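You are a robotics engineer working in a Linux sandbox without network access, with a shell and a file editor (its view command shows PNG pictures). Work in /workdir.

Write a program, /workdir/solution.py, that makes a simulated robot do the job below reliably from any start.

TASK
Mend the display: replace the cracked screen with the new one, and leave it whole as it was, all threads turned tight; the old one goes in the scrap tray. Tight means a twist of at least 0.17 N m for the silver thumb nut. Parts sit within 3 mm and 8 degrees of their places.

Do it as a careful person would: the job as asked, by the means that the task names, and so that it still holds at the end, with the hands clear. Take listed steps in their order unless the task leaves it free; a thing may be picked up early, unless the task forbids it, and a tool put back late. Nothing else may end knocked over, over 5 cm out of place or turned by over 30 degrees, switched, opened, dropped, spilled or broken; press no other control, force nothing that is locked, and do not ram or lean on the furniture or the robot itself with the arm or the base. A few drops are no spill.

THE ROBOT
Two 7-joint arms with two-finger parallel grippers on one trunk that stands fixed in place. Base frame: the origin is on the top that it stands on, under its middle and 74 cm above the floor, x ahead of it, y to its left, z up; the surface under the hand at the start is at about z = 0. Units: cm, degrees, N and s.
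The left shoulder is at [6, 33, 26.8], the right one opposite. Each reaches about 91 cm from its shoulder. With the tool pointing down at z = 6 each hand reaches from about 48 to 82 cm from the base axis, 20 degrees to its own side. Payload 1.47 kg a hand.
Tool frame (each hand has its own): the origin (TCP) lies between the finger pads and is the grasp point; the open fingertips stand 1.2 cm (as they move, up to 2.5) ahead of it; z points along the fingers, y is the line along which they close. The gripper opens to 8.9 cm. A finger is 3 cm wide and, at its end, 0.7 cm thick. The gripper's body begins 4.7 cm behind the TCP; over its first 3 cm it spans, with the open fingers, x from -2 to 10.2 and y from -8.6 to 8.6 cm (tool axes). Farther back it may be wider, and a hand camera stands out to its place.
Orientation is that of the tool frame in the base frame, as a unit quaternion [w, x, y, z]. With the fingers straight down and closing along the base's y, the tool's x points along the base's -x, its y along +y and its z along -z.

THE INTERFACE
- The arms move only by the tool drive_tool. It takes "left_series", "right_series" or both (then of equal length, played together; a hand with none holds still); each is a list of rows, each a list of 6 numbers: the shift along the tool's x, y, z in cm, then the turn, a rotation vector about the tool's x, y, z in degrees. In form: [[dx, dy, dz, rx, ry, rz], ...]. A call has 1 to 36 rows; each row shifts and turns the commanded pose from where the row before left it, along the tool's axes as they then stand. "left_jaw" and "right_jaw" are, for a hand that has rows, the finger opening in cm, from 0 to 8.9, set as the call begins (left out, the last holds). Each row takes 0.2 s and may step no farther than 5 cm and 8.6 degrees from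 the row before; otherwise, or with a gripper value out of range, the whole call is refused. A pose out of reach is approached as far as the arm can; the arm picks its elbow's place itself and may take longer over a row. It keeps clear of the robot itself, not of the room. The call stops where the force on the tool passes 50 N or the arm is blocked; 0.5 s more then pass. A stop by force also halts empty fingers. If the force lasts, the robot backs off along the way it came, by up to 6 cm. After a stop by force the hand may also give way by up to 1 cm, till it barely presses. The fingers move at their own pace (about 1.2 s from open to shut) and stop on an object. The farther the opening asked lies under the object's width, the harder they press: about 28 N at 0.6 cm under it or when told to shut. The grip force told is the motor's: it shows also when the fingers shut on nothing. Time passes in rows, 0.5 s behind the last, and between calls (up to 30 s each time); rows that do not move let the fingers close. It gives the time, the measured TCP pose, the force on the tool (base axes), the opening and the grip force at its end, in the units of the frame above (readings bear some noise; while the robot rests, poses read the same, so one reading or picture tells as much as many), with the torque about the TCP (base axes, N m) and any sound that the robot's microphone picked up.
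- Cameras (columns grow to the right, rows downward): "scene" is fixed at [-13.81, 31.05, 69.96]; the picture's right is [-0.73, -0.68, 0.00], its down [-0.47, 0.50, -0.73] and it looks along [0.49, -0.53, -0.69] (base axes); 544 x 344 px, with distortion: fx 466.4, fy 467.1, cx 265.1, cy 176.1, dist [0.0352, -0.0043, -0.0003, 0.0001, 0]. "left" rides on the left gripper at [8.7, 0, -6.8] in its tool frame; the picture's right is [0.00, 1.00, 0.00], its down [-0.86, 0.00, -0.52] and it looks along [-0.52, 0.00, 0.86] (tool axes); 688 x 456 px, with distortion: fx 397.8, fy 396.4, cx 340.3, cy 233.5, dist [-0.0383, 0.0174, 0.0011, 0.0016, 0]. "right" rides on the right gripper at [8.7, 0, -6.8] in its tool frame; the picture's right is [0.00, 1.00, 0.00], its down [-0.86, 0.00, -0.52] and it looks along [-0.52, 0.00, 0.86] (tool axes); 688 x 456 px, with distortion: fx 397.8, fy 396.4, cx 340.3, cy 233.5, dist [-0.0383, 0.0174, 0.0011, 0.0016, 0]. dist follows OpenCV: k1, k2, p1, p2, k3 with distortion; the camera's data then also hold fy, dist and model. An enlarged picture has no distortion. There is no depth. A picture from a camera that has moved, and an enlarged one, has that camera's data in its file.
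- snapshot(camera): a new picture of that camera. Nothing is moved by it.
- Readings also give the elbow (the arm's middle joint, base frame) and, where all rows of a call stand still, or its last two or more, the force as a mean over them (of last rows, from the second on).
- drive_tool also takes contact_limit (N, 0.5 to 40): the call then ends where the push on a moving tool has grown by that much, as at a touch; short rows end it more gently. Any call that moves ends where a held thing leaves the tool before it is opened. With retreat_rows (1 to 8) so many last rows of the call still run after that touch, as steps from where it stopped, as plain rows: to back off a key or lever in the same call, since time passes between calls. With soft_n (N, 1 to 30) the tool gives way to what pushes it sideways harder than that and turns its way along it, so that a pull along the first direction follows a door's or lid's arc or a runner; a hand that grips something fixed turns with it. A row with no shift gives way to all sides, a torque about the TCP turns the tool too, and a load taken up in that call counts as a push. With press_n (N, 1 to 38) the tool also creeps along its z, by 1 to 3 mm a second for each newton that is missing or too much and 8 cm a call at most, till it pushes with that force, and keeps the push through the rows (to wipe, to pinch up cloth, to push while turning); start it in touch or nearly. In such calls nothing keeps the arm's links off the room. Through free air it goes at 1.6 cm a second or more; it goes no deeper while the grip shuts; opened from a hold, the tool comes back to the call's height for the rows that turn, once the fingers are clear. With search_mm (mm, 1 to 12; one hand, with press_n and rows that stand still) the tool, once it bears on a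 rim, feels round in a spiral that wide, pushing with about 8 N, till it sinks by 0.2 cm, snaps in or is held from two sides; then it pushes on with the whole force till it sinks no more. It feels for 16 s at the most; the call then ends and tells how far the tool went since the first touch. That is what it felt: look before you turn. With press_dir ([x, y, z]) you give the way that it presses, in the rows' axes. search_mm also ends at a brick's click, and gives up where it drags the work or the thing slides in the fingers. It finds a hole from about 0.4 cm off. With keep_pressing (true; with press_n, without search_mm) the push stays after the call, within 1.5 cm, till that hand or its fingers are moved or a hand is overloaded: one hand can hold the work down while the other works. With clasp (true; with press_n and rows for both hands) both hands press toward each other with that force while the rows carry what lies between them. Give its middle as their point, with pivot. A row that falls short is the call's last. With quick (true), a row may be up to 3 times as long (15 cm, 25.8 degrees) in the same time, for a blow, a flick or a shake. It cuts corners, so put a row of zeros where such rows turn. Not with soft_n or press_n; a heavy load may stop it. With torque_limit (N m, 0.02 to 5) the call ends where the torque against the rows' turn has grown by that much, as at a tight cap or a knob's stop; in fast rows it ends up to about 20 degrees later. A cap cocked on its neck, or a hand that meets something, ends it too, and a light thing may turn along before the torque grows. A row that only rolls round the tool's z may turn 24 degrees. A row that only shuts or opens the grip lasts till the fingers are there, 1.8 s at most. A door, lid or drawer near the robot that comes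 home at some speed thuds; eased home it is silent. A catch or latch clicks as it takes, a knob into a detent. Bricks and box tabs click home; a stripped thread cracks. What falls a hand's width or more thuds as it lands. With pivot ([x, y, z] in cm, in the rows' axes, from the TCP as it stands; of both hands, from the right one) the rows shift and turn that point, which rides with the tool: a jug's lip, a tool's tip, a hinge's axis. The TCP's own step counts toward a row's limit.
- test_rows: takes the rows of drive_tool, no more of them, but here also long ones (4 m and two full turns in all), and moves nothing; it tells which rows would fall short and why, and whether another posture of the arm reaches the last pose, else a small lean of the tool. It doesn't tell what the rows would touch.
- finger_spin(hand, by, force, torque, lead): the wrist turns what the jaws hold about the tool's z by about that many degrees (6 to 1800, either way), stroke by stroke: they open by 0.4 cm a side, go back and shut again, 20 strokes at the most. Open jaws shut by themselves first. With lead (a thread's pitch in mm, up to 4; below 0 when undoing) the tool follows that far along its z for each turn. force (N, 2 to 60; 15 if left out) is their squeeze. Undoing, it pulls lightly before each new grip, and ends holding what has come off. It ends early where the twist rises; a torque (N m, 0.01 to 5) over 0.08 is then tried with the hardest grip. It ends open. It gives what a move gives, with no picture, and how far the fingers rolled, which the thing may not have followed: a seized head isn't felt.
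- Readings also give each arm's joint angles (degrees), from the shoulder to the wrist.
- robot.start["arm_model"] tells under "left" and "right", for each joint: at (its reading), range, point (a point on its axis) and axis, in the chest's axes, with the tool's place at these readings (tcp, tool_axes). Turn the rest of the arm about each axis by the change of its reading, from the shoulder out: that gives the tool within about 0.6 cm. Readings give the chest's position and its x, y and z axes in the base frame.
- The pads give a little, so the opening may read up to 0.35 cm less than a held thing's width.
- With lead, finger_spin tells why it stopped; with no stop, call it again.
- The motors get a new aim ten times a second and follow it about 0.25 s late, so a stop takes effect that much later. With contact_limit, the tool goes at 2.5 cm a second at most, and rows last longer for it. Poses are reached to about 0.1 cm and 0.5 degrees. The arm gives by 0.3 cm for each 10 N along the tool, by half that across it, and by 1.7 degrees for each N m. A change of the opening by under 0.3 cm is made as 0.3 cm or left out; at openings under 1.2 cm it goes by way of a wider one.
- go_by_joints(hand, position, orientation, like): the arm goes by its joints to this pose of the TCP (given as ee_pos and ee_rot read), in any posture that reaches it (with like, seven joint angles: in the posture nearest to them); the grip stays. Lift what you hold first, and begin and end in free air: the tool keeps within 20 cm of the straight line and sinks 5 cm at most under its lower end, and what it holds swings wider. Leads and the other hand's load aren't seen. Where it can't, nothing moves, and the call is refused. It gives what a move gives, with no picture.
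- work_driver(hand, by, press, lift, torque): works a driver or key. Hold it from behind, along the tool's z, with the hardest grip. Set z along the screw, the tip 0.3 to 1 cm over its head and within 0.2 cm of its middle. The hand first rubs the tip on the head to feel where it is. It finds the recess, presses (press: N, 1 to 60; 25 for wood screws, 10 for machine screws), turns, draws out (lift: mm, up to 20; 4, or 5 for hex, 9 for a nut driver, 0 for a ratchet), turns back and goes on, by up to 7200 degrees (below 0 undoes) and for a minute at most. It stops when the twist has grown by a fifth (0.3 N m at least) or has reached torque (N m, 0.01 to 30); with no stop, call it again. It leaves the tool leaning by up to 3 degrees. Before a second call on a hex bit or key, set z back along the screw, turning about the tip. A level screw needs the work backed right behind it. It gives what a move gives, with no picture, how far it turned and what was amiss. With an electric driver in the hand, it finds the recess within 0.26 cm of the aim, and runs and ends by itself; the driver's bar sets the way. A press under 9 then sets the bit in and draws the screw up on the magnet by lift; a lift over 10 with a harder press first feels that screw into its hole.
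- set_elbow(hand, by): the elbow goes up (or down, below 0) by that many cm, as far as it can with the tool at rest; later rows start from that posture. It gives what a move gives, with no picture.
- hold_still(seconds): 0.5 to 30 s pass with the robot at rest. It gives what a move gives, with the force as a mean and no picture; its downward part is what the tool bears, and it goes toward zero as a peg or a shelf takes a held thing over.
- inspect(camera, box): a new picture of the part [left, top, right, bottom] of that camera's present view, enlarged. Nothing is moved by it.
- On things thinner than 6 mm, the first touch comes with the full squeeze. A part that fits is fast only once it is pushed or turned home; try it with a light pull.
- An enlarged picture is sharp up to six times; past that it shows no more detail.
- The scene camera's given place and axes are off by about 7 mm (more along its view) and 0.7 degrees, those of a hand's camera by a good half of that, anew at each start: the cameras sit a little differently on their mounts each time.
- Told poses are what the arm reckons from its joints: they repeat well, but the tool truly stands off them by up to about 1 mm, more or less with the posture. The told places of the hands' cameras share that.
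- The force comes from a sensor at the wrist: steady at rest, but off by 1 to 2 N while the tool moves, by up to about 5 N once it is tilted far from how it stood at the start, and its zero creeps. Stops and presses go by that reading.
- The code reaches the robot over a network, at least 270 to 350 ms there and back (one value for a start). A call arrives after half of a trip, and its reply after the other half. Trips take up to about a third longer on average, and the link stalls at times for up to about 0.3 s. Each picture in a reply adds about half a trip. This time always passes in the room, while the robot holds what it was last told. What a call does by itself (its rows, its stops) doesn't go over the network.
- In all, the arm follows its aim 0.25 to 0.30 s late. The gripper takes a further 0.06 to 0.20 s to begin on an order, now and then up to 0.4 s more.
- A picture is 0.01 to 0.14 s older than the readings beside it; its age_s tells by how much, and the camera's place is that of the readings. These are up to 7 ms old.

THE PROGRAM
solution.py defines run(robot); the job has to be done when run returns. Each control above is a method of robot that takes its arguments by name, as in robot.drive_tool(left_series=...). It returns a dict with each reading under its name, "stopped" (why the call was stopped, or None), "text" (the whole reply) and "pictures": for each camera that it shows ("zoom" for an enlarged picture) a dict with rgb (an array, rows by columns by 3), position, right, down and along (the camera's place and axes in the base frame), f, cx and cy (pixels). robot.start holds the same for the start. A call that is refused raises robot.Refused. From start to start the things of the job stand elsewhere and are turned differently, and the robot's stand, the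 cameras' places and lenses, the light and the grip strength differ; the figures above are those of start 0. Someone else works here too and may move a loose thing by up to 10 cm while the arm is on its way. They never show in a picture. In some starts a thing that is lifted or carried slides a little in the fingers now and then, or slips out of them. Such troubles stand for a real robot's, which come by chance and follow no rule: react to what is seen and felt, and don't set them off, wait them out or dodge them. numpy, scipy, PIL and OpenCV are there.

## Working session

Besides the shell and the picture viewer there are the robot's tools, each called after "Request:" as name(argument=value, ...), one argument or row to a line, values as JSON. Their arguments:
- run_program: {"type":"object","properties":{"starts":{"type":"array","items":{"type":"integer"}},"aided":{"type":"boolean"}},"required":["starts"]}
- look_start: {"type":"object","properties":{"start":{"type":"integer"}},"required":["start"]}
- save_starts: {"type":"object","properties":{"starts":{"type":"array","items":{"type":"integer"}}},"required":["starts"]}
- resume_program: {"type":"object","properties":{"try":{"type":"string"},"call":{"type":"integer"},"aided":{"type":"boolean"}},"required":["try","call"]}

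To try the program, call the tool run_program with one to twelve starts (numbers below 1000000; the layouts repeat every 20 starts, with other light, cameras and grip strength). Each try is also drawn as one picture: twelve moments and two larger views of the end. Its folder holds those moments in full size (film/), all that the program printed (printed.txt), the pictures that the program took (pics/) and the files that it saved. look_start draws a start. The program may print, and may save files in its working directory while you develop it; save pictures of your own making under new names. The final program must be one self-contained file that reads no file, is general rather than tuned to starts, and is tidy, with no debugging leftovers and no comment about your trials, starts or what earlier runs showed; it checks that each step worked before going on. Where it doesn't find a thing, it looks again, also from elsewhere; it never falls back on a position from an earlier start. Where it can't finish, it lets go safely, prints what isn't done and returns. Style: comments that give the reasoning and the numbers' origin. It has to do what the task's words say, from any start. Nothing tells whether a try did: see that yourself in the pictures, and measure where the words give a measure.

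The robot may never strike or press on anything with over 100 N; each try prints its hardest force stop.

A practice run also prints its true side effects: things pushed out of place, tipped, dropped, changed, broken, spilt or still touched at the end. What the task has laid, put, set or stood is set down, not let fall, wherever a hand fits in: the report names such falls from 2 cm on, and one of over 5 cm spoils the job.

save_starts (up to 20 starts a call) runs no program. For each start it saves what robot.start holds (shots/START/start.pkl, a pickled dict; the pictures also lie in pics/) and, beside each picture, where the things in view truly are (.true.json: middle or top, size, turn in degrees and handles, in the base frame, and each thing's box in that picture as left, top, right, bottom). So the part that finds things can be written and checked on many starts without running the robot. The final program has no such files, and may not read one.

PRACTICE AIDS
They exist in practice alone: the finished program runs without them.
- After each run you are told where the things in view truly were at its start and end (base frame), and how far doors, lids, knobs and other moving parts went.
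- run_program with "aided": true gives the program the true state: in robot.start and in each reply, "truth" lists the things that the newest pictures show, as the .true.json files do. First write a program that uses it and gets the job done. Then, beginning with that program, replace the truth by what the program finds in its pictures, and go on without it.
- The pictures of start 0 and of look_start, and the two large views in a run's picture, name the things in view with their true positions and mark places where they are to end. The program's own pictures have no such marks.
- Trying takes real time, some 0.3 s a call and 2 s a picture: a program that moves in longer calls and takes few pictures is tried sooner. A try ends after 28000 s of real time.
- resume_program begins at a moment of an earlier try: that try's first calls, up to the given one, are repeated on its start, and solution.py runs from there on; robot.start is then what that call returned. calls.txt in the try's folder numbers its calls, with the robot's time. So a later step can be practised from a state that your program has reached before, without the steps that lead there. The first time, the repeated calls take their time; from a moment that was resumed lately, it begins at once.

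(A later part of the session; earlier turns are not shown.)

```bash
cd /workdir/w; cat p2_shapes.py p3_arm.py
```

```text
# ---------------------------------------------------------------- the things
# Sizes in cm, measured on the things themselves in rectified pictures.

STUD_X, STUD_TOP = 5.6, 5.1


def nut_shape():
    # A twelve-sided nut, 2.4 across its corners and 2.32 across its flats.
    shape = Shape(2.32, 2.32, 1.5, sure=0.85).ring(0, 1.185, 1.5, count=36).ring(0, 0.32, 1.5, shade=1)
    return shape.paint(LIGHT, (-0.6, 0.6), (-0.6, 0.6), 1.5)


class TumbledNut(Shape):
    """The nut from any side: a head of 2.4 by 1.0 on a hub of 1.4 by 0.5. It is nearly round,
    so its outline turns with the eye and changes only with the eye's height."""

    def __init__(self):
        super().__init__(2.32, 2.32, 1.5, sure=0.7)

        def arc(radius, z, span, count):
            turn = np.radians(np.linspace(-span, span, count))
            return [(radius * c, radius * s, z, -s, c, 0) for c, s in zip(np.cos(turn), np.sin(turn))]

        def flanks(radius, *heights):
            return [(0.07 * radius, side * radius, z, 0, 0, 1) for side in (-1, 1) for z in heights]

        head, hub = flanks(1.18, 0.7, 0.85, 1.0, 1.15, 1.3), flanks(0.7, 0.12, 0.25, 0.38)
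        above = arc(1.18, 1.5, 172, 24) + arc(0.32, 1.5, 160, 9) + arc(1.18, 0.5, 75, 12) + head
        below = arc(1.18, 0.5, 130, 17) + arc(0.32, 0, 160, 9) + arc(1.18, 1.5, 75, 12) + head
        outlines = below + arc(0.7, 0, 167, 14) + hub, above + arc(0.7, 0, 70, 7) + hub, above
        self.outlines = np.array([np.resize(outline, (68, 6)) for outline in outlines])
        self.edges = np.zeros((68, 7))
        self.paint(LIGHT, (-0.55, 0.55), (-0.55, 0.55), 1.0)

    def outline(self, eye, pick=slice(None)):
        # From more than 25 degrees above, the head hides the hub.
        band = np.digitize(np.degrees(np.arctan2(eye[..., 2] - 1.0, np.hypot(eye[..., 0], eye[..., 1]))), [0, 25])
        toward = np.degrees(np.arctan2(eye[..., 1], eye[..., 0]))[..., None] * [0, 0, 0, 1, 0, 0]
        edges, turn = self.outlines[band][..., pick, :], frame(toward).swapaxes(-1, -2)
        return edges[..., :3] @ turn, edges[..., 3:] @ turn


def bezel_shape():
    shape = Shape(13.2, 6.0, 0.8, sure=0.6).box(-6.6, 6.6, -3, 3, 0.8, wall=0.8, shade=1)
    shape.box(-3.2, 3.2, -2.3, 2.3, 0.8, wall=0.8, hollow=True, count=12)
    shape.ring(-STUD_X, 0.35, 0.8).ring(STUD_X, 0.35, 0.8)
    return shape.paint(DARK, (-6.1, -5, -3.8, 3.8, 5, 6.1), (-2.4, -1.5, 1.5, 2.4), 0.8)


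def window_shape():
    shape = Shape(13.0, 5.6, 0.4, sure=0.58).box(-6.5, 6.5, -2.8, 2.8, 0.4, wall=0.4, count=30)
    shape.ring(-STUD_X, 0.35, 0.4).ring(STUD_X, 0.35, 0.4)
    for colour, x, y in ((GREENISH, 6.1, 2.4), (PLAIN, 7.0, 3.3)):
        shape.paint(colour, np.linspace(-5, 5, 6), (-y, y), 0.4).paint(colour, (-x, x), (-1.5, 1.5), 0.4)
    return shape


def screen_shape():
    # The slot for the board's plug and the orange flex beside it lie at the screen's -x end.
    # Its frame's sides and bevel mirror the table, so only the top face counts.
    shape = Shape(12.8, 5.2, 0.8, sure=0.75).box(-6.39, 6.39, -2.58, 2.58, 0.8)
    shape.box(-3.3, 3.3, -2.4, 2.4, 0.8, shade=1, sides="xX", count=16)
    shape.box(-4.65, -3.8, -1.8, 0.2, 0.8, shade=1, sides="x", count=6)
    shape.ring(-STUD_X, 0.37, 0.8, count=8).ring(STUD_X, 0.37, 0.8, count=8)
    shape.paint(LIGHT, (-5.6, 4, 5.6), (-1.6, 1.6), 0.8).paint(DARK, (-2.5, 0), (-1.5, 1.5), 0.8)
    return shape.paint(WARM, (-3.53,), (-1.5, -1, -0.5, 0), 0.8)


def studs_shape():
    # Studs 0.6 thick with a tip of 0.4; only the 0.9 cm that stays clear of the bezel is used.
    shape = Shape(2 * STUD_X, 2 * STUD_X, STUD_TOP, sure=0.6)
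    for x in (-STUD_X, STUD_X):
        shape.ring(x, 0.2, STUD_TOP)
        for z in (4.4, 4.6, 4.8):
            shape.box(x - 0.05, x + 0.05, -0.3, 0.3, z, sides="yY", count=2)
    return shape


def closed_shape():
    """The display with both nuts on. Their tops are the sharpest marks on the bench."""
    shape = Shape(13.2, 6.0, 5.7, sure=0.7)
    for x in (-STUD_X, STUD_X):
        shape.ring(x, 1.185, 5.7, count=36).paint(LIGHT, (x - 0.6, x + 0.6), (-0.5, 0.5), 5.7)
    shape.box(-3.2, 3.2, -2.3, 2.3, 4.2, count=6).paint(DARK, (-6, -4, 4, 6), (-2.3, 2.3), 4.2)
    return shape.paint(TABLE, (-11, 11), (-3, 3), 0).paint(TABLE, (-5, 5), (-8, 8), 0)


def rack_shape():
    shape = Shape(20, 10, 1.2, sure=0.6).box(-10, 10, -5, 5, 0.3, wall=0.3, shade=-1)
    for y in (-3.6, 3.6):
        shape.box(-10, 10, y - 0.4, y + 0.4, 1.2, sides="yY", count=12)
    return shape.paint(LIGHT, (-9.5, -2, 2, 6, 9), (-3.6, 0, 3.6), 0.8).paint(TABLE, (-1, 4, 9), (-7, 7), 0)


def tray_shape():
    shape = Shape(19, 12, 2.2, sure=0.6).box(-9.5, 9.5, -6, 6, 2.2, wall=2.2)
    return shape.paint(WARM, (-9, -4, 4, 9), (-5.6, 5.6), 2.2)


NUT, BEZEL, WINDOW, SCREEN = nut_shape(), bezel_shape(), window_shape(), screen_shape()
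STUDS, CLOSED, RACK, TRAY = studs_shape(), closed_shape(), rack_shape(), tray_shape()
TUMBLED_NUT = TumbledNut()


# ---------------------------------------------------------------- the arms

FLIP = np.diag([-1.0, 1.0, -1.0])    # a hand that takes a thing from above, in that thing's axes
STILL = [0.0] * 6


class Trouble(Exception):
    """A step went wrong in a way that a new attempt may put right."""


class GiveUp(Exception):
    """The job can't be finished."""


def down(yaw, lean=0.0):
    """Tool axes with the fingers down and the hand's camera looking toward yaw; lean lifts the camera's side."""
    return frame(np.array([0, 0, 0, yaw, lean, 0])) @ FLIP


def heading(axes):
    """The yaw of tool axes. The wrist turns from -60 to 300 degrees, and not across that seam."""
    return 120 + wrap(np.degrees(np.arctan2(-axes[0, 1], axes[1, 1])) - 120)


def turn_between(a, b):
    """The rotation vector from axes a to axes b, in a's axes and in degrees."""
    return Rotation.from_matrix(a.T @ b).as_rotvec(degrees=True)


class Arm:
    """One arm. Rows are relative, so it keeps track of the pose that it has commanded."""

    def __init__(self, robot, hand, swivel):
        self.robot, self.hand = robot, hand
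        self.swivel = swivel    # the third joint's angle that keeps the elbow up and out of the way
        self.model = {key: np.array(value) for key, value in robot.start["arm_model"][hand].items()}
        self.reply, self.ended = robot.start, None    # the last readings, and why the last rows ended early
        self.place, self.axes = self.measured()
        self.lens = Lens()

    def read(self, name):
        return np.array(self.reply[f"{self.hand}_{name}"])

    def measured(self):
        return self.read("ee_pos"), Rotation.from_quat(np.roll(self.read("ee_rot"), -1)).as_matrix()

    def opening(self):
        return float(self.read("grip_width"))

    def look(self):
        picture = self.robot.snapshot(camera=self.hand)["pictures"][self.hand]
        return View(picture, *self.measured(), self.opening(), self.lens)

    def forward(self, joints):
        """The tool's place and axes at these joint angles."""
        turns = Rotation.from_rotvec(self.model["axis"] * (joints - self.model["at"])[:, None], degrees=True)
        place, axes = self.model["tcp"], self.model["tool_axes"].T
        for point, turn in zip(self.model["point"][::-1], turns.as_matrix()[::-1]):
            place, axes = point + turn @ (place - point), turn @ axes
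        chest = np.array(self.robot.start["chest axes"]).T
        return self.robot.start["chest position"] + chest @ place, chest @ axes

    def joints_for(self, place, axes):
        """Joint angles for a pose with the elbow up, or None where that is out of reach."""
        def miss(joints):
            at, facing = self.forward(joints)
            return np.r_[at - place, turn_between(facing, axes), joints[2] - self.swivel]

        low, high = (self.model["range"] + [2, -2]).T
        guess = self.read("joint angles")
        guess[6] = guess[0] + heading(axes) - 180    # the first and last joints both turn about the vertical
        fit = least_squares(miss, np.clip(guess, low + 1, high - 1), bounds=(low, high))
        return fit.x if np.abs(fit.fun).max() < 0.05 else None

    def reaches(self, place, axes):
        """Whether the pose is in reach with 1 cm to spare, since a stretched arm follows badly."""
        return self.joints_for(place + self.outward(place), axes) is not None

    def outward(self, place):
        away = (place - self.model["point"][0]) * [1, 1, 0]
        return away / np.linalg.norm(away)

    def swing(self, joints, place=None, axes=None):
        """Goes by the joints, through free air, to their pose or to the given one in that posture."""
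        if place is None:
            place, axes = self.forward(np.array(joints))
        self.reply = self.robot.go_by_joints(
            hand=self.hand, position=place.tolist(), like=[float(angle) for angle in joints],
            orientation=np.roll(Rotation.from_matrix(axes).as_quat(), 1).tolist())
        self.place, self.axes = place, axes

    def drive(self, rows, jaw=None, **options):
        """Plays rows and tells whether a touch or a twist ended them early."""
        options[f"{self.hand}_series"] = np.asarray(rows, float).tolist()
        if jaw is not None:
            options[f"{self.hand}_jaw"] = float(jaw)
        self.reply = self.robot.drive_tool(**options)
        stopped = self.ended = self.reply["stopped"]
        for row in rows:
            self.place = self.place + self.axes @ row[:3]
            self.axes = self.axes @ Rotation.from_rotvec(row[3:], degrees=True).as_matrix()
        if stopped:
            # The hand gives way for a moment after a stop; where it comes to rest is the new command.
            self.reply = self.robot.drive_tool(**{f"{self.hand}_series": [STILL] * 2})
        # Poses are reached to 0.1 cm and 0.5 degrees. A greater miss means the command has changed.
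        place, axes = self.measured()
        miss, twist = np.abs(place - self.place), np.linalg.norm(turn_between(axes, self.axes))
        self.place = np.where(miss > (0.07 if stopped else [0.25, 0.25, 0.1]), place, self.place)
        self.axes = axes if twist > 0.8 else self.axes
        if stopped and "left the tool" in stopped:
            raise Trouble("it slipped out of the fingers")
        if stopped and not {"contact_limit", "torque_limit", "press_n"} & set(options):
            raise Trouble(stopped)
        if not stopped and "press_n" not in options and (miss.max() > 0.8 or twist > 5):
            raise Trouble("the arm fell short of its aim")
        return bool(stopped)

    def follow(self, poses, jaw=None, **options):
        """Drives through poses (place, axes) that lie one row apart."""
        poses = [(self.place, self.axes)] + list(poses)
        rows = [np.r_[a.T @ (q - p), turn_between(a, b)] for (p, a), (q, b) in zip(poses, poses[1:])]
        return any(self.drive(rows[first:first + 36], jaw, **options) for first in range(0, len(rows), 36))

    def move(self, place, axes=None, jaw=None, step=3.0, **options):
        """Goes straight to a pose, by step cm and at most 7 degrees a row."""
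        axes = self.axes if axes is None else axes
        return self.follow(line((self.place, self.axes), (np.array(place, float), axes), step), jaw, **options)

    def rise(self, height):
        if self.place[2] < height - 0.3:
            self.move([*self.place[:2], height])

    def hover(self, place, axes, jaw=None):
        """Goes up and over to a pose above everything on the bench, and lifts the elbow if it has sagged."""
        place = np.array(place, float)
        self.rise(min(place[2], HOVER))
        self.move(place, axes, jaw)
        if abs(self.read("joint angles")[2] - self.swivel) > 5:
            joints = self.joints_for(place, axes)
            if joints is not None:
                self.swing(joints, place, axes)

    def look_round(self, point, height, yaws):
        """Views of a point from several sides, from as near to it as the arm reaches."""
        views = []
        for axes in map(down, yaws):
            # The camera looks 31 degrees ahead, so from high up it stands back to keep the point in the middle.
            place = np.array([*point[:2], height]) + axes[:, 0] * 0.5 * (height - HOVER)
            places = [at for at in (place - back * self.outward(place) for back in (0, 3, 6, 9)) if self.reaches(at, axes)]
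            try:
                if places:
                    self.hover(places[0], axes, 8.9)
                    views.append(self.look())
            except Trouble:
                continue
        return views

    def grip(self, opening):
        self.drive([STILL], opening)

    def weight(self):
        """The downward force on the tool at rest."""
        self.drive([STILL] * 4)
        return -self.read("mean force")[2]

    def spin(self, degrees, sink=0.0, jaw=None, **options):
        """Sets the fingers, then rolls about them (clockwise from above) while sinking by so many cm."""
        count = int(np.ceil(max(abs(degrees), 1) / 24))
        rows = [STILL] * (jaw is not None) + [[0, 0, sink / count, 0, 0, degrees / count]] * count
        return self.drive(rows, jaw, **options)

    def free_roll(self):
        """How far the hand can roll back and on from here, in whole steps of 15 degrees."""
        limits = []
        for way in (-1, 1):
            count = int((150 + way * self.read("joint angles")[6]) // 15)
            rows = [[0, 0, 0, 0, 0, 15 * way]] * (count + 1)
            short = re.search(r"fall short: row (\d+)", self.robot.test_rows(**{f"{self.hand}_series": rows})["text"])
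            limits.append(15 * way * (min(count, int(short.group(1)) - 2) if short else count))
        return limits


def line(start, end, step):
    """Poses (place, axes) along a straight way, step cm and at most 7 degrees apart."""
    shift, yaw = end[0] - start[0], heading(end[1]) - heading(start[1])
    lean = turn_between(frame(flat(0, 0, 0, yaw)) @ start[1], end[1])
    count = int(np.ceil(max(np.linalg.norm(shift) / step, (abs(yaw) + np.linalg.norm(lean)) / 7, 1)))
    return [(start[0] + part * shift,
             frame(flat(0, 0, 0, part * yaw)) @ start[1] @ Rotation.from_rotvec(part * lean, degrees=True).as_matrix())
            for part in np.arange(1, count + 1) / count]
```

```bash
cd /workdir/w; sed -n 1,420p p4_job.py
```

```text
# ---------------------------------------------------------------- the bench

HOVER = 12.0        # TCP height for looking and for empty travel: the tips clear the nuts by 4 cm
CLEARANCE = 1.3     # under a carried thing; a longer slide in the fingers would end in a drop anyway
SLACK = 0.35        # between each open finger and what it is about to take
NUT_OPEN = 3.4      # lets the fingers swing round a nut's corners
SQUEEZE = 1.05      # closing by this much under a thing's width gives the full grip
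LEANS = (-30, -15, 0, 15, 30, 45)    # beyond these the hand's body would meet the table
RAIL_TOP, TRAY_FLOOR = 1.2, 0.4
PITCH, TURNS = 0.1, 6    # the studs' thread, and how often a nut turns between its start and its seat
TIGHT = 0.27             # N m; 0.17 is asked, the reading wavers by 0.02 and the thread bears 0.4


class Part:
    """A loose thing: where it was last seen, and its height in the finished display."""

    def __init__(self, name, shape, pose, seat, stud=0.0):
        self.name, self.shape, self.pose = name, shape, pose
        self.seat = [stud, 0, seat]
        self.length, self.width, self.height = shape.size
        self.is_nut = shape is NUT
        self.rim = 1.0 if self.is_nut else self.height    # how tall the sides are that the fingers hold
        self.in_hand = None     # its place and axes in the tool's frame while it is held
        self.just_sought = False

    def hull(self):
        """The points on which it may rest."""
        if not self.is_nut:
            return underside(self, step=0.7)
        turn = np.radians(np.arange(0, 360, 30))
        return np.array([(radius * np.cos(a), radius * np.sin(a), z)
                         for radius, z in ((0.7, 0), (1.16, 0.5), (1.16, 1.5)) for a in turn])

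    def held_pose(self, place, axes):
        return pose_of(place + axes @ self.in_hand[0], axes @ self.in_hand[1])

    def note_grip(self, arm, pose):
        """Keeps where it sits in the hand. The jaws centre and square it across themselves."""
        place, axes = arm.measured()
        turn = axes.T @ frame(pose)
        side = np.array([0, 1 if self.is_nut or turn[1, 1] > 0 else -1, 0])
        up = turn[:, 2] * [1, 0, 1] / np.hypot(turn[0, 2], turn[2, 2])
        self.in_hand = (axes.T @ (pose[:3] - place)) * [1, 0, 1], np.c_[np.cross(side, up), side, up]

    def held_turned(self):
        return bool(self.in_hand[1][1, 1] < 0)

    def tool_for(self, pose):
        """The tool's place and axes that bring it, as it is held, to this pose."""
        axes = frame(pose) @ self.in_hand[1].T
        return pose[:3] - axes @ self.in_hand[0], axes


class Relief:
    """The heights of what is known to stand on the table, on a 1 mm grid of 2 m by 2 m."""

    def __init__(self):
        self.grid = np.zeros((2000, 2000), np.float32)

    @staticmethod
    def cells(points):
        return np.clip(np.int32(np.round(np.asarray(points)[..., :2] * 10 + 1000)), 0, 1999)

    def add(self, pose, xs, ys, top):
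        """A box in the pose's axes, with its top at that height in them."""
        points = to_base(pose, [(x, y, top) for x in np.arange(xs[0], xs[1] + 0.03, 0.06)
                                for y in np.arange(ys[0], ys[1] + 0.03, 0.06)])
        np.maximum.at(self.grid, tuple(self.cells(points).T), points[:, 2])

    def add_part(self, part, pose):
        x, y = part.length / 2, part.width / 2
        if part.shape is not BEZEL:
            return self.add(pose, (-x, x), (-y, y), part.height)
        for side in (-1, 1):
            self.add(pose, sorted((3.2 * side, x * side)), (-y, y), part.height)
            self.add(pose, (-x, x), sorted((2.3 * side, y * side)), part.height)

    def under(self, points):
        cells = self.cells(points)
        return self.grid[cells[..., 0], cells[..., 1]]

    def gap(self, points):
        """How far the lowest of these points is above what lies under it."""
        return (points[..., 2] - self.under(points)).min(-1)


def lattice(xs, ys, z, step=0.3):
    """Points that cover a rectangle, edges included."""
    along = [np.linspace(low, high, int(np.ceil((high - low) / step)) + 1) for low, high in (xs, ys)]
    return np.stack(np.meshgrid(*along, [z]), -1).reshape(-1, 3)


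def underside(part, margin=0.0, step=0.3):
    x, y = part.length / 2 + margin, part.width / 2 + margin
    return lattice((-x, x), (-y, y), 0, step)


def hand_points(width):
    """Points on a hand about a thing of this width, open or shut, in the tool's frame.
    A finger is 0.7 thick at its end and nearly twice that a little higher up."""
    finger = np.vstack([lattice((-1.5, 1.5), (width / 2 + 0.15, width / 2 + SLACK + thickness), fingertip(width) - up, 0.2)
                        for up, thickness in ((0, 0.75), (0.8, 1.3))])
    body = [lattice((back, 10.2), (-8.6, 8.6), z, 1.0) for back, z in ((-2, -4.7), (-5, -10))]
    return np.vstack([finger, finger * [1, -1, 1], *body])


def slant(axis):
    """Degrees between an axis and the vertical."""
    return np.degrees(np.arccos(np.clip(axis[2], -1, 1)))


# ---------------------------------------------------------------- the job

class Job:
    def __init__(self, robot):
        self.left, self.right = Arm(robot, "left", swivel=0), Arm(robot, "right", swivel=20)
        self.parts, self.attempt = [], 0
        self.undone = ["take off the nuts, the bezel and the window", "put the cracked screen in the scrap tray",
                       "fit the new screen, the window and the bezel", "put on the nuts and tighten them"]

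    def do(self):
        self.survey()
        for part in (*self.nuts, self.bezel, self.window):
            self.persist(self.lay, self.left, part, self.parking[part])
        self.undone.pop(0)
        self.scrap()
        self.undone.pop(0)
        for part in (self.new, self.window, self.bezel):
            self.persist(self.fit, self.left, part)
        self.undone.pop(0)
        for nut in self.nuts:
            self.persist(self.screw_on, self.left, nut)
        for nut in self.nuts:
            self.persist(self.tighten, self.left, nut)
        self.inspect()
        self.undone.pop(0)

    def persist(self, step, arm, part, *more):
        """Tries a step until it works. After a trouble it frees the hand and seeks the part anew."""
        for self.attempt in range(12):
            try:
                if self.attempt:
                    self.let_go(arm, part)
                    self.seek(arm, part)
                return step(arm, part, *more)
            except Trouble as trouble:
                print(f"{part.name}: {trouble}; trying again")
                self.busy = arm, part
        raise GiveUp(f"no attempt with the {part.name} worked")

    # ------------------------------------------------------------ getting to know the bench

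    def park_right(self):
        """Folds the right arm up high, where it leaves the whole bench to the left one."""
        self.right.rise(16)
        self.right.swing([0, -22, 0, 78, 0, 100, self.right.read("joint angles")[6]])

    def survey(self):
        arm = self.left
        self.park_right()
        # The leaflet stands 26.5 high, so the hand turns round above that.
        arm.rise(35)
        arm.move([30, arm.place[1], 35], down(90))
        views, found = [], {}
        for place in ([38, -14, 33], [38, 0, 35], [36, -26, 31], [48, -10, 36]):
            arm.hover(place, down(180))
            views.append(arm.look())
            arm.lens.learn_table(views[0])
            middle = flat(place[0] - 10, place[1], 0, 90)
            self.display, match = locate(views[-1:], CLOSED, middle, [25, 18, 0, 90, 0, 0])
            if match >= CLOSED.sure - 0.2:    # the camera's mount is not yet known
                break
        else:
            raise GiveUp("the display was not found")
        self.lookout = arm.place, arm.axes
        self.display = self.calibrate(arm, CLOSED, self.display)
        self.jig = self.display
        self.overview = views[-1]
        self.rack = self.find_fixture(RACK, "rack", flat(*self.display[:2], 0, 0), [20, 28, 0, 90, 0, 0])
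        self.tray = self.find_fixture(TRAY, "scrap tray", flat(*self.display[:2], 0, 180), [20, 28, 0, 90, 0, 0])

        def stacked(name, shape, seat, stud=0.0):
            return Part(name, shape, shifted(self.display, [stud, 0, seat]), seat, stud)

        self.nuts = [stacked("first nut", NUT, 4.2, -STUD_X), stacked("second nut", NUT, 4.2, STUD_X)]
        self.bezel, self.window = stacked("bezel", BEZEL, 3.4), stacked("window", WINDOW, 3.0)
        self.old = stacked("cracked screen", SCREEN, 2.2)
        on_rack = shifted(self.rack, [0, 0, RAIL_TOP, 90])
        self.new = Part("new screen", SCREEN, on_rack, 2.2)
        self.parts = [*self.nuts, self.bezel, self.window, self.old, self.new]
        self.new.pose, match = locate([self.overview], SCREEN, on_rack, [2, 9, 0, 180, 0, 0])
        if match < SCREEN.sure:
            self.new.pose = on_rack
            self.seek(arm, self.new)
        self.plan_places()

    def calibrate(self, arm, shape, pose):
        """Learns the error of the camera's mount, and with it the thing's true pose, from views
        at several heights and headings: only the right mount makes them all agree."""
        marks = np.array([[x, 0, shape.size[2]] for x in (-STUD_X, STUD_X)])
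        for _ in range(3):
            views, seen = [], []
            for height, yaw in ((16, 180), (13, 135), (13, 60), (19, 90), (11, 90)):
                try:
                    arm.hover([*pose[:2], height], down(yaw))
                except Trouble:
                    continue
                view = arm.look()
                found, match = locate([view], shape, pose, [2, 2, 1.2, 5, 0, 0])
                if match >= shape.sure:
                    views.append(view)
                    seen.append(view.project(to_base(found, marks)))
            if len(views) < 3:
                continue

            def miss(x):
                points = to_base(shifted(pose, [x[6], x[7], 0, x[8]]), marks)
                # The mount is off by about 0.4 cm and 0.4 degrees.
                return np.r_[np.ravel([view.project(points, x[:6]) for view in views]) - np.ravel(seen), x[:6] / 0.4]

            x = least_squares(miss, np.zeros(9), loss="soft_l1").x
            arm.lens.error = x[:6]
            pose, share = refine(views, shape, shifted(pose, [x[6], x[7], 0, x[8]]), [0.5, 0.5, 0, 2, 0, 0], arm.lens)
            if share >= 0.7:
                return pose
        raise GiveUp(f"the views of the {arm.hand} camera do not agree")

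    def find_fixture(self, shape, name, guess, spread):
        """Finds the rack or the tray in the overview, or failing that from either side of it."""
        view = self.overview
        for aside in (12, -12, None):
            pose, match = locate([view], shape, guess, spread)
            if match >= shape.sure:
                return pose
            if aside:
                self.left.hover(self.lookout[0] + [0, aside, 0], self.lookout[1])
                view = self.left.look()
        raise GiveUp(f"the {name} was not found")

    def relief(self, without=None, studs=True):
        relief = Relief()
        relief.add(self.jig, (-8.15, 8.15), (-4.45, 4.45), 0.6)
        relief.add(self.jig, (-7.2, 7.2), (-3.6, 3.6), 1.4)
        relief.add(self.display, (-6.6, 6.6), (-3, 3), 2.2)
        for x in (-STUD_X, STUD_X) * studs:
            relief.add(self.display, (x - 0.3, x + 0.3), (-0.3, 0.3), STUD_TOP)
        relief.add(self.rack, (-10, 10), (-5, 5), 0.3)
        relief.add(self.tray, (-9.5, 9.5), (-6, 6), TRAY_FLOOR)
        for side in (-1, 1):
            relief.add(self.rack, (-10, 10), sorted((3.2 * side, 4 * side)), RAIL_TOP)
            relief.add(self.tray, (-9.5, 9.5), sorted((5.5 * side, 6 * side)), 2.2)
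            relief.add(self.tray, sorted((9 * side, 9.5 * side)), (-6, 6), 2.2)
        for part in self.parts:
            if part is not without:
                relief.add_part(part, part.pose)
        return relief

    def plan_places(self):
        """Chooses where each part waits and how the cracked screen gets to the tray."""
        # The rack has room for three plates with 1.9 cm for an open finger between them.
        away = -1 if to_own(self.rack, self.new.pose[:3])[0] > 3 else 1
        self.parking = {part: shifted(self.rack, [away * x, 0, RAIL_TOP, 90])
                        for part, x in ((self.window, 0.9), (self.bezel, 8.6))}
        self.parking[self.new] = shifted(self.rack, [away * -6.5, 0, RAIL_TOP, 90])
        # Inside the tray's walls, screen and open fingers have 2 cm to spare along it and 1 cm across.
        spots = [shifted(self.tray, [x, y, TRAY_FLOOR]) for y in (0, -0.9, 0.9) for x in (0, -1.8, 1.8)]
        spots = [(arm, spot) for arm in (self.left, self.right) for spot in spots if self.in_reach(arm, spot)]
        if not spots:
            raise GiveUp("neither arm reaches the tray")
        self.scrap_arm, self.scrap_spot = spots[0]
        relief = self.relief()
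        # Other places lie beside the display, on the side away from the robot and off the plates' way.
        if self.scrap_arm is self.right:
            self.parking[self.old] = self.bare_spot(self.old, relief, [-6.5, -9.5], self.left, self.right)
        for nut in self.nuts:
            self.parking[nut] = self.bare_spot(nut, relief, [nut.seat[0], -8], self.left)

    @staticmethod
    def in_reach(arm, pose):
        return all(arm.reaches(np.array([*pose[:2], z]), down(pose[3])) for z in (3, HOVER))

    def bare_spot(self, part, relief, wish, *arms):
        """Takes the pose nearest to wish (along and across the display) where the overview shows
        bare table for the part and for the fingers beside it."""
        room = lattice((-part.length / 2 - 1, part.length / 2 + 1), (-part.width / 2 - 1.8, part.width / 2 + 1.8), 0)
        table = self.overview.maps(3)[View.BINS + TABLE]
        for offset in sorted(lattice((-12, 12), (-12, 12), 0, 0.5), key=np.linalg.norm):
            pose = shifted(self.display, offset + [*wish, 0])
            points = to_base(pose, room)
            if (not relief.under(points).any() and View.sample(table, self.overview.project(points)).min() > 0.5
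                    and all(self.in_reach(arm, pose) for arm in arms)):
                relief.add_part(part, pose)
                return pose
        raise GiveUp(f"there is no room to put the {part.name} down")

    # ------------------------------------------------------------ finding parts

    def on_studs(self, part):
        off = to_own(self.display, part.pose[:3]) - part.seat
        square = part.is_nut or abs(wrap(part.pose[3] - self.display[3], 180)) < 3
        return np.hypot(off[0], off[1]) < 0.45 and square and tilt(part.pose) == 0

    def recognise(self, arm, part):
        """Looks whether a level part is still about where it was, and notes its exact pose."""
        play = 0.3 if self.on_studs(part) else 1.0
        pose, match = locate([arm.look()], part.shape, part.pose, [play, play, 0, 0 if part.is_nut else 7 * play, 0, 0])
        if match >= part.shape.sure:
            part.pose = pose
        return match >= part.shape.sure

    def check_unmoved(self, arm, part):
        """A leaning part, or one that was just seen from several sides, gains nothing from one more picture."""
        if tilt(part.pose) == 0 and not self.recognise(arm, part) and not part.just_sought:
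            raise Trouble("it is not where it was")

    def confirm(self, arm, part, goal):
        """Sees that a part lies at goal: from above or, where that leaves a doubt, from several sides."""
        part.pose = flat(*part.pose[:2], goal[2], part.pose[3])
        if not self.recognise(arm, part):
            self.seek(arm, part)
        if apart(part.pose, goal) > 1.5 or abs(part.pose[2] - goal[2]) > 0.25 or tilt(part.pose) > 0:
            raise Trouble("it does not lie where it was put")

    def settler(self, part):
        """For search: lets poses of the part sink onto the bench, and tells which would stay so,
        being borne on every side of the middle. A stud may bear a plate or go through it."""
        bench, with_studs, hull = self.relief(part, studs=False), self.relief(part), np.float32(part.hull())
        twins = [other.pose for other in self.parts if other is not part and other.shape is part.shape]

        def settle(poses):
            heights, stay = [], []
            for batch in np.array_split(poses, len(poses) // 1000 + 1):
                lean, turn = (np.float32(frame(batch * keep).swapaxes(1, 2)) for keep in ([0] * 4 + [1, 1], [1] * 4 + [0, 0]))
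                leaning = hull @ lean
                points = leaning @ turn + np.float32(batch[:, None, :3] * [1, 1, 0])
                heights.append(-bench.gap(points))
                borne = points[..., 2] + heights[-1][:, None] - with_studs.under(points) < 0.6
                off = leaning - leaning.mean(1, keepdims=True)
                stay.append(np.all([(borne & (side * off[..., k] > -0.3)).any(1) for k in (0, 1) for side in (-1, 1)], 0))
            alone = [np.hypot(*(poses[:, :2] - twin[:2]).T) > 1.5 for twin in twins]
            return np.concatenate(heights), np.all([np.concatenate(stay), *alone], 0)

        return settle

    def whereabouts(self, part, wide):
        """Where a lost part may be, as (guess, spread, settle) for search: level and up to 12 cm off,
        leaning on something near where it fell, or hanging on the studs."""
        last, settle = flat(*part.pose[:4]), self.settler(part)
        hanging = (STUD_TOP - part.seat[2]) / 2
        on_studs = shifted(self.display, np.add(part.seat, [0, 0, hanging]))
        if part.is_nut:
            return [(last, [12, 12, 0, 0, 0, 0], settle), (on_studs, [0.3, 0.3, hanging, 0, 0, 0], None),
                    (last + [0, 0, 0, 0, 0, 90], [12 if wide else 7] * 2 + [0, 180, 0, 90], settle)]
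        any_yaw = 180 if part.shape is SCREEN else 90
        on_studs[3] = last[3] - wrap(last[3] - self.display[3], 180)
        return [(last, [12, 12, 0, any_yaw, 0, 0], settle), (on_studs, [2, 2, hanging + 0.2, 20, 8, 12], None),
                (last, [10, 10, 0, any_yaw, 35, 60] if wide else [6, 6, 0, 35, 35, 60], settle)]

    def look_round(self, arm, point, height):
        """Views from three sides. Ahead of the display the hand keeps its back to the robot, for the leaflet's sake."""
        ahead = arm is self.left and point[0] > self.display[0] + 6
        return arm.look_round(point, height, (90, 35, -20) if ahead else (90, 145, 200))

    def seek(self, arm, part):
        """Finds a part that has been moved or has fallen, however it lies."""
        shape = TUMBLED_NUT if part.is_nut else part.shape
        close = [0.6, 0.6, 0.6, 40, 25, 25] if part.is_nut else [0.6, 0.6, 0.6, 5, 5, 10]
        for height in (18, 24, 15):
            views = self.look_round(arm, part.pose, height)
            if not views:
                continue
            found = [locate(views, shape, *place) for place in self.whereabouts(part, wide=height != 18)]
            for pose, match in sorted(found, key=lambda result: -result[1])[:2]:
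                views = self.look_round(arm, pose, HOVER) if match >= shape.sure - 0.15 else []
                pose, match = locate(views, shape, pose, close) if views else (pose, 0)
                if match >= shape.sure:
                    part.pose, part.just_sought = self.levelled(part, pose), True
                    return
        raise GiveUp(f"the {part.name} was not found")

    def levelled(self, part, pose):
        """A pose that is level within the camera's error is taken as level, and as resting on what is under it."""
        if tilt(pose) > (12 if part.is_nut else 2):
            return pose
        pose = flat(*pose[:3], self.display[3] if part.is_nut else pose[3])
        floor = self.settler(part)(pose[None])[0][0]
        pose[2] = floor if abs(pose[2] - floor) < 0.2 else pose[2]
        return pose

    def find_studs(self, arm, opening=7.0):
        """Measures the studs anew: the case has 1 mm of play in its jig and a hole has as little."""
        arm.hover([*self.display[:2], HOVER], down(self.display[3]), opening)
        for _ in range(2):
            pose, match = locate([arm.look()], STUDS, self.display, [0.25, 0.25, 0, 2, 0, 0])
            if match >= STUDS.sure:
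                self.display = pose
                return

    # ------------------------------------------------------------ taking, carrying and setting down

    def overhang(self, points):
        """How far the hand reaches toward the leaflet, which stands behind the work and leans away from it."""
        return max(0.0, (points[:, 0] - 0.6 * points[:, 2]).max() - self.display[0] - 14)

    def attitudes(self, part):
        """The tool axes with which a part can be gripped, each with a cost."""
        if not part.is_nut:
            ways = [frame(part.pose) @ down(turn) for turn in (0, 180)]
            return [(abs(heading(axes) - 110) / 200, axes) for axes in ways]
        if tilt(part.pose) == 0:
            return [(abs(turn) / 200, down(self.display[3] + turn)) for turn in range(-120, 180, 15)]
        # The fingers must close across a fallen nut's axis; the cost is the slant that it will be left with.
        axis = frame(part.pose)[:, 2]
        toward = np.degrees(np.arctan2(axis[1], axis[0]))
        yaws = range(-30, 270, 30) if slant(axis) > 168 else (toward, toward + 180)
        ways = [(lean, down(yaw, lean)) for yaw in yaws for lean in LEANS]
        return [(max(min(slant(down(0, later) @ axes.T @ axis) for later in LEANS), 10) / 15 + abs(lean) / 100, axes)
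                for lean, axes in ways]
```

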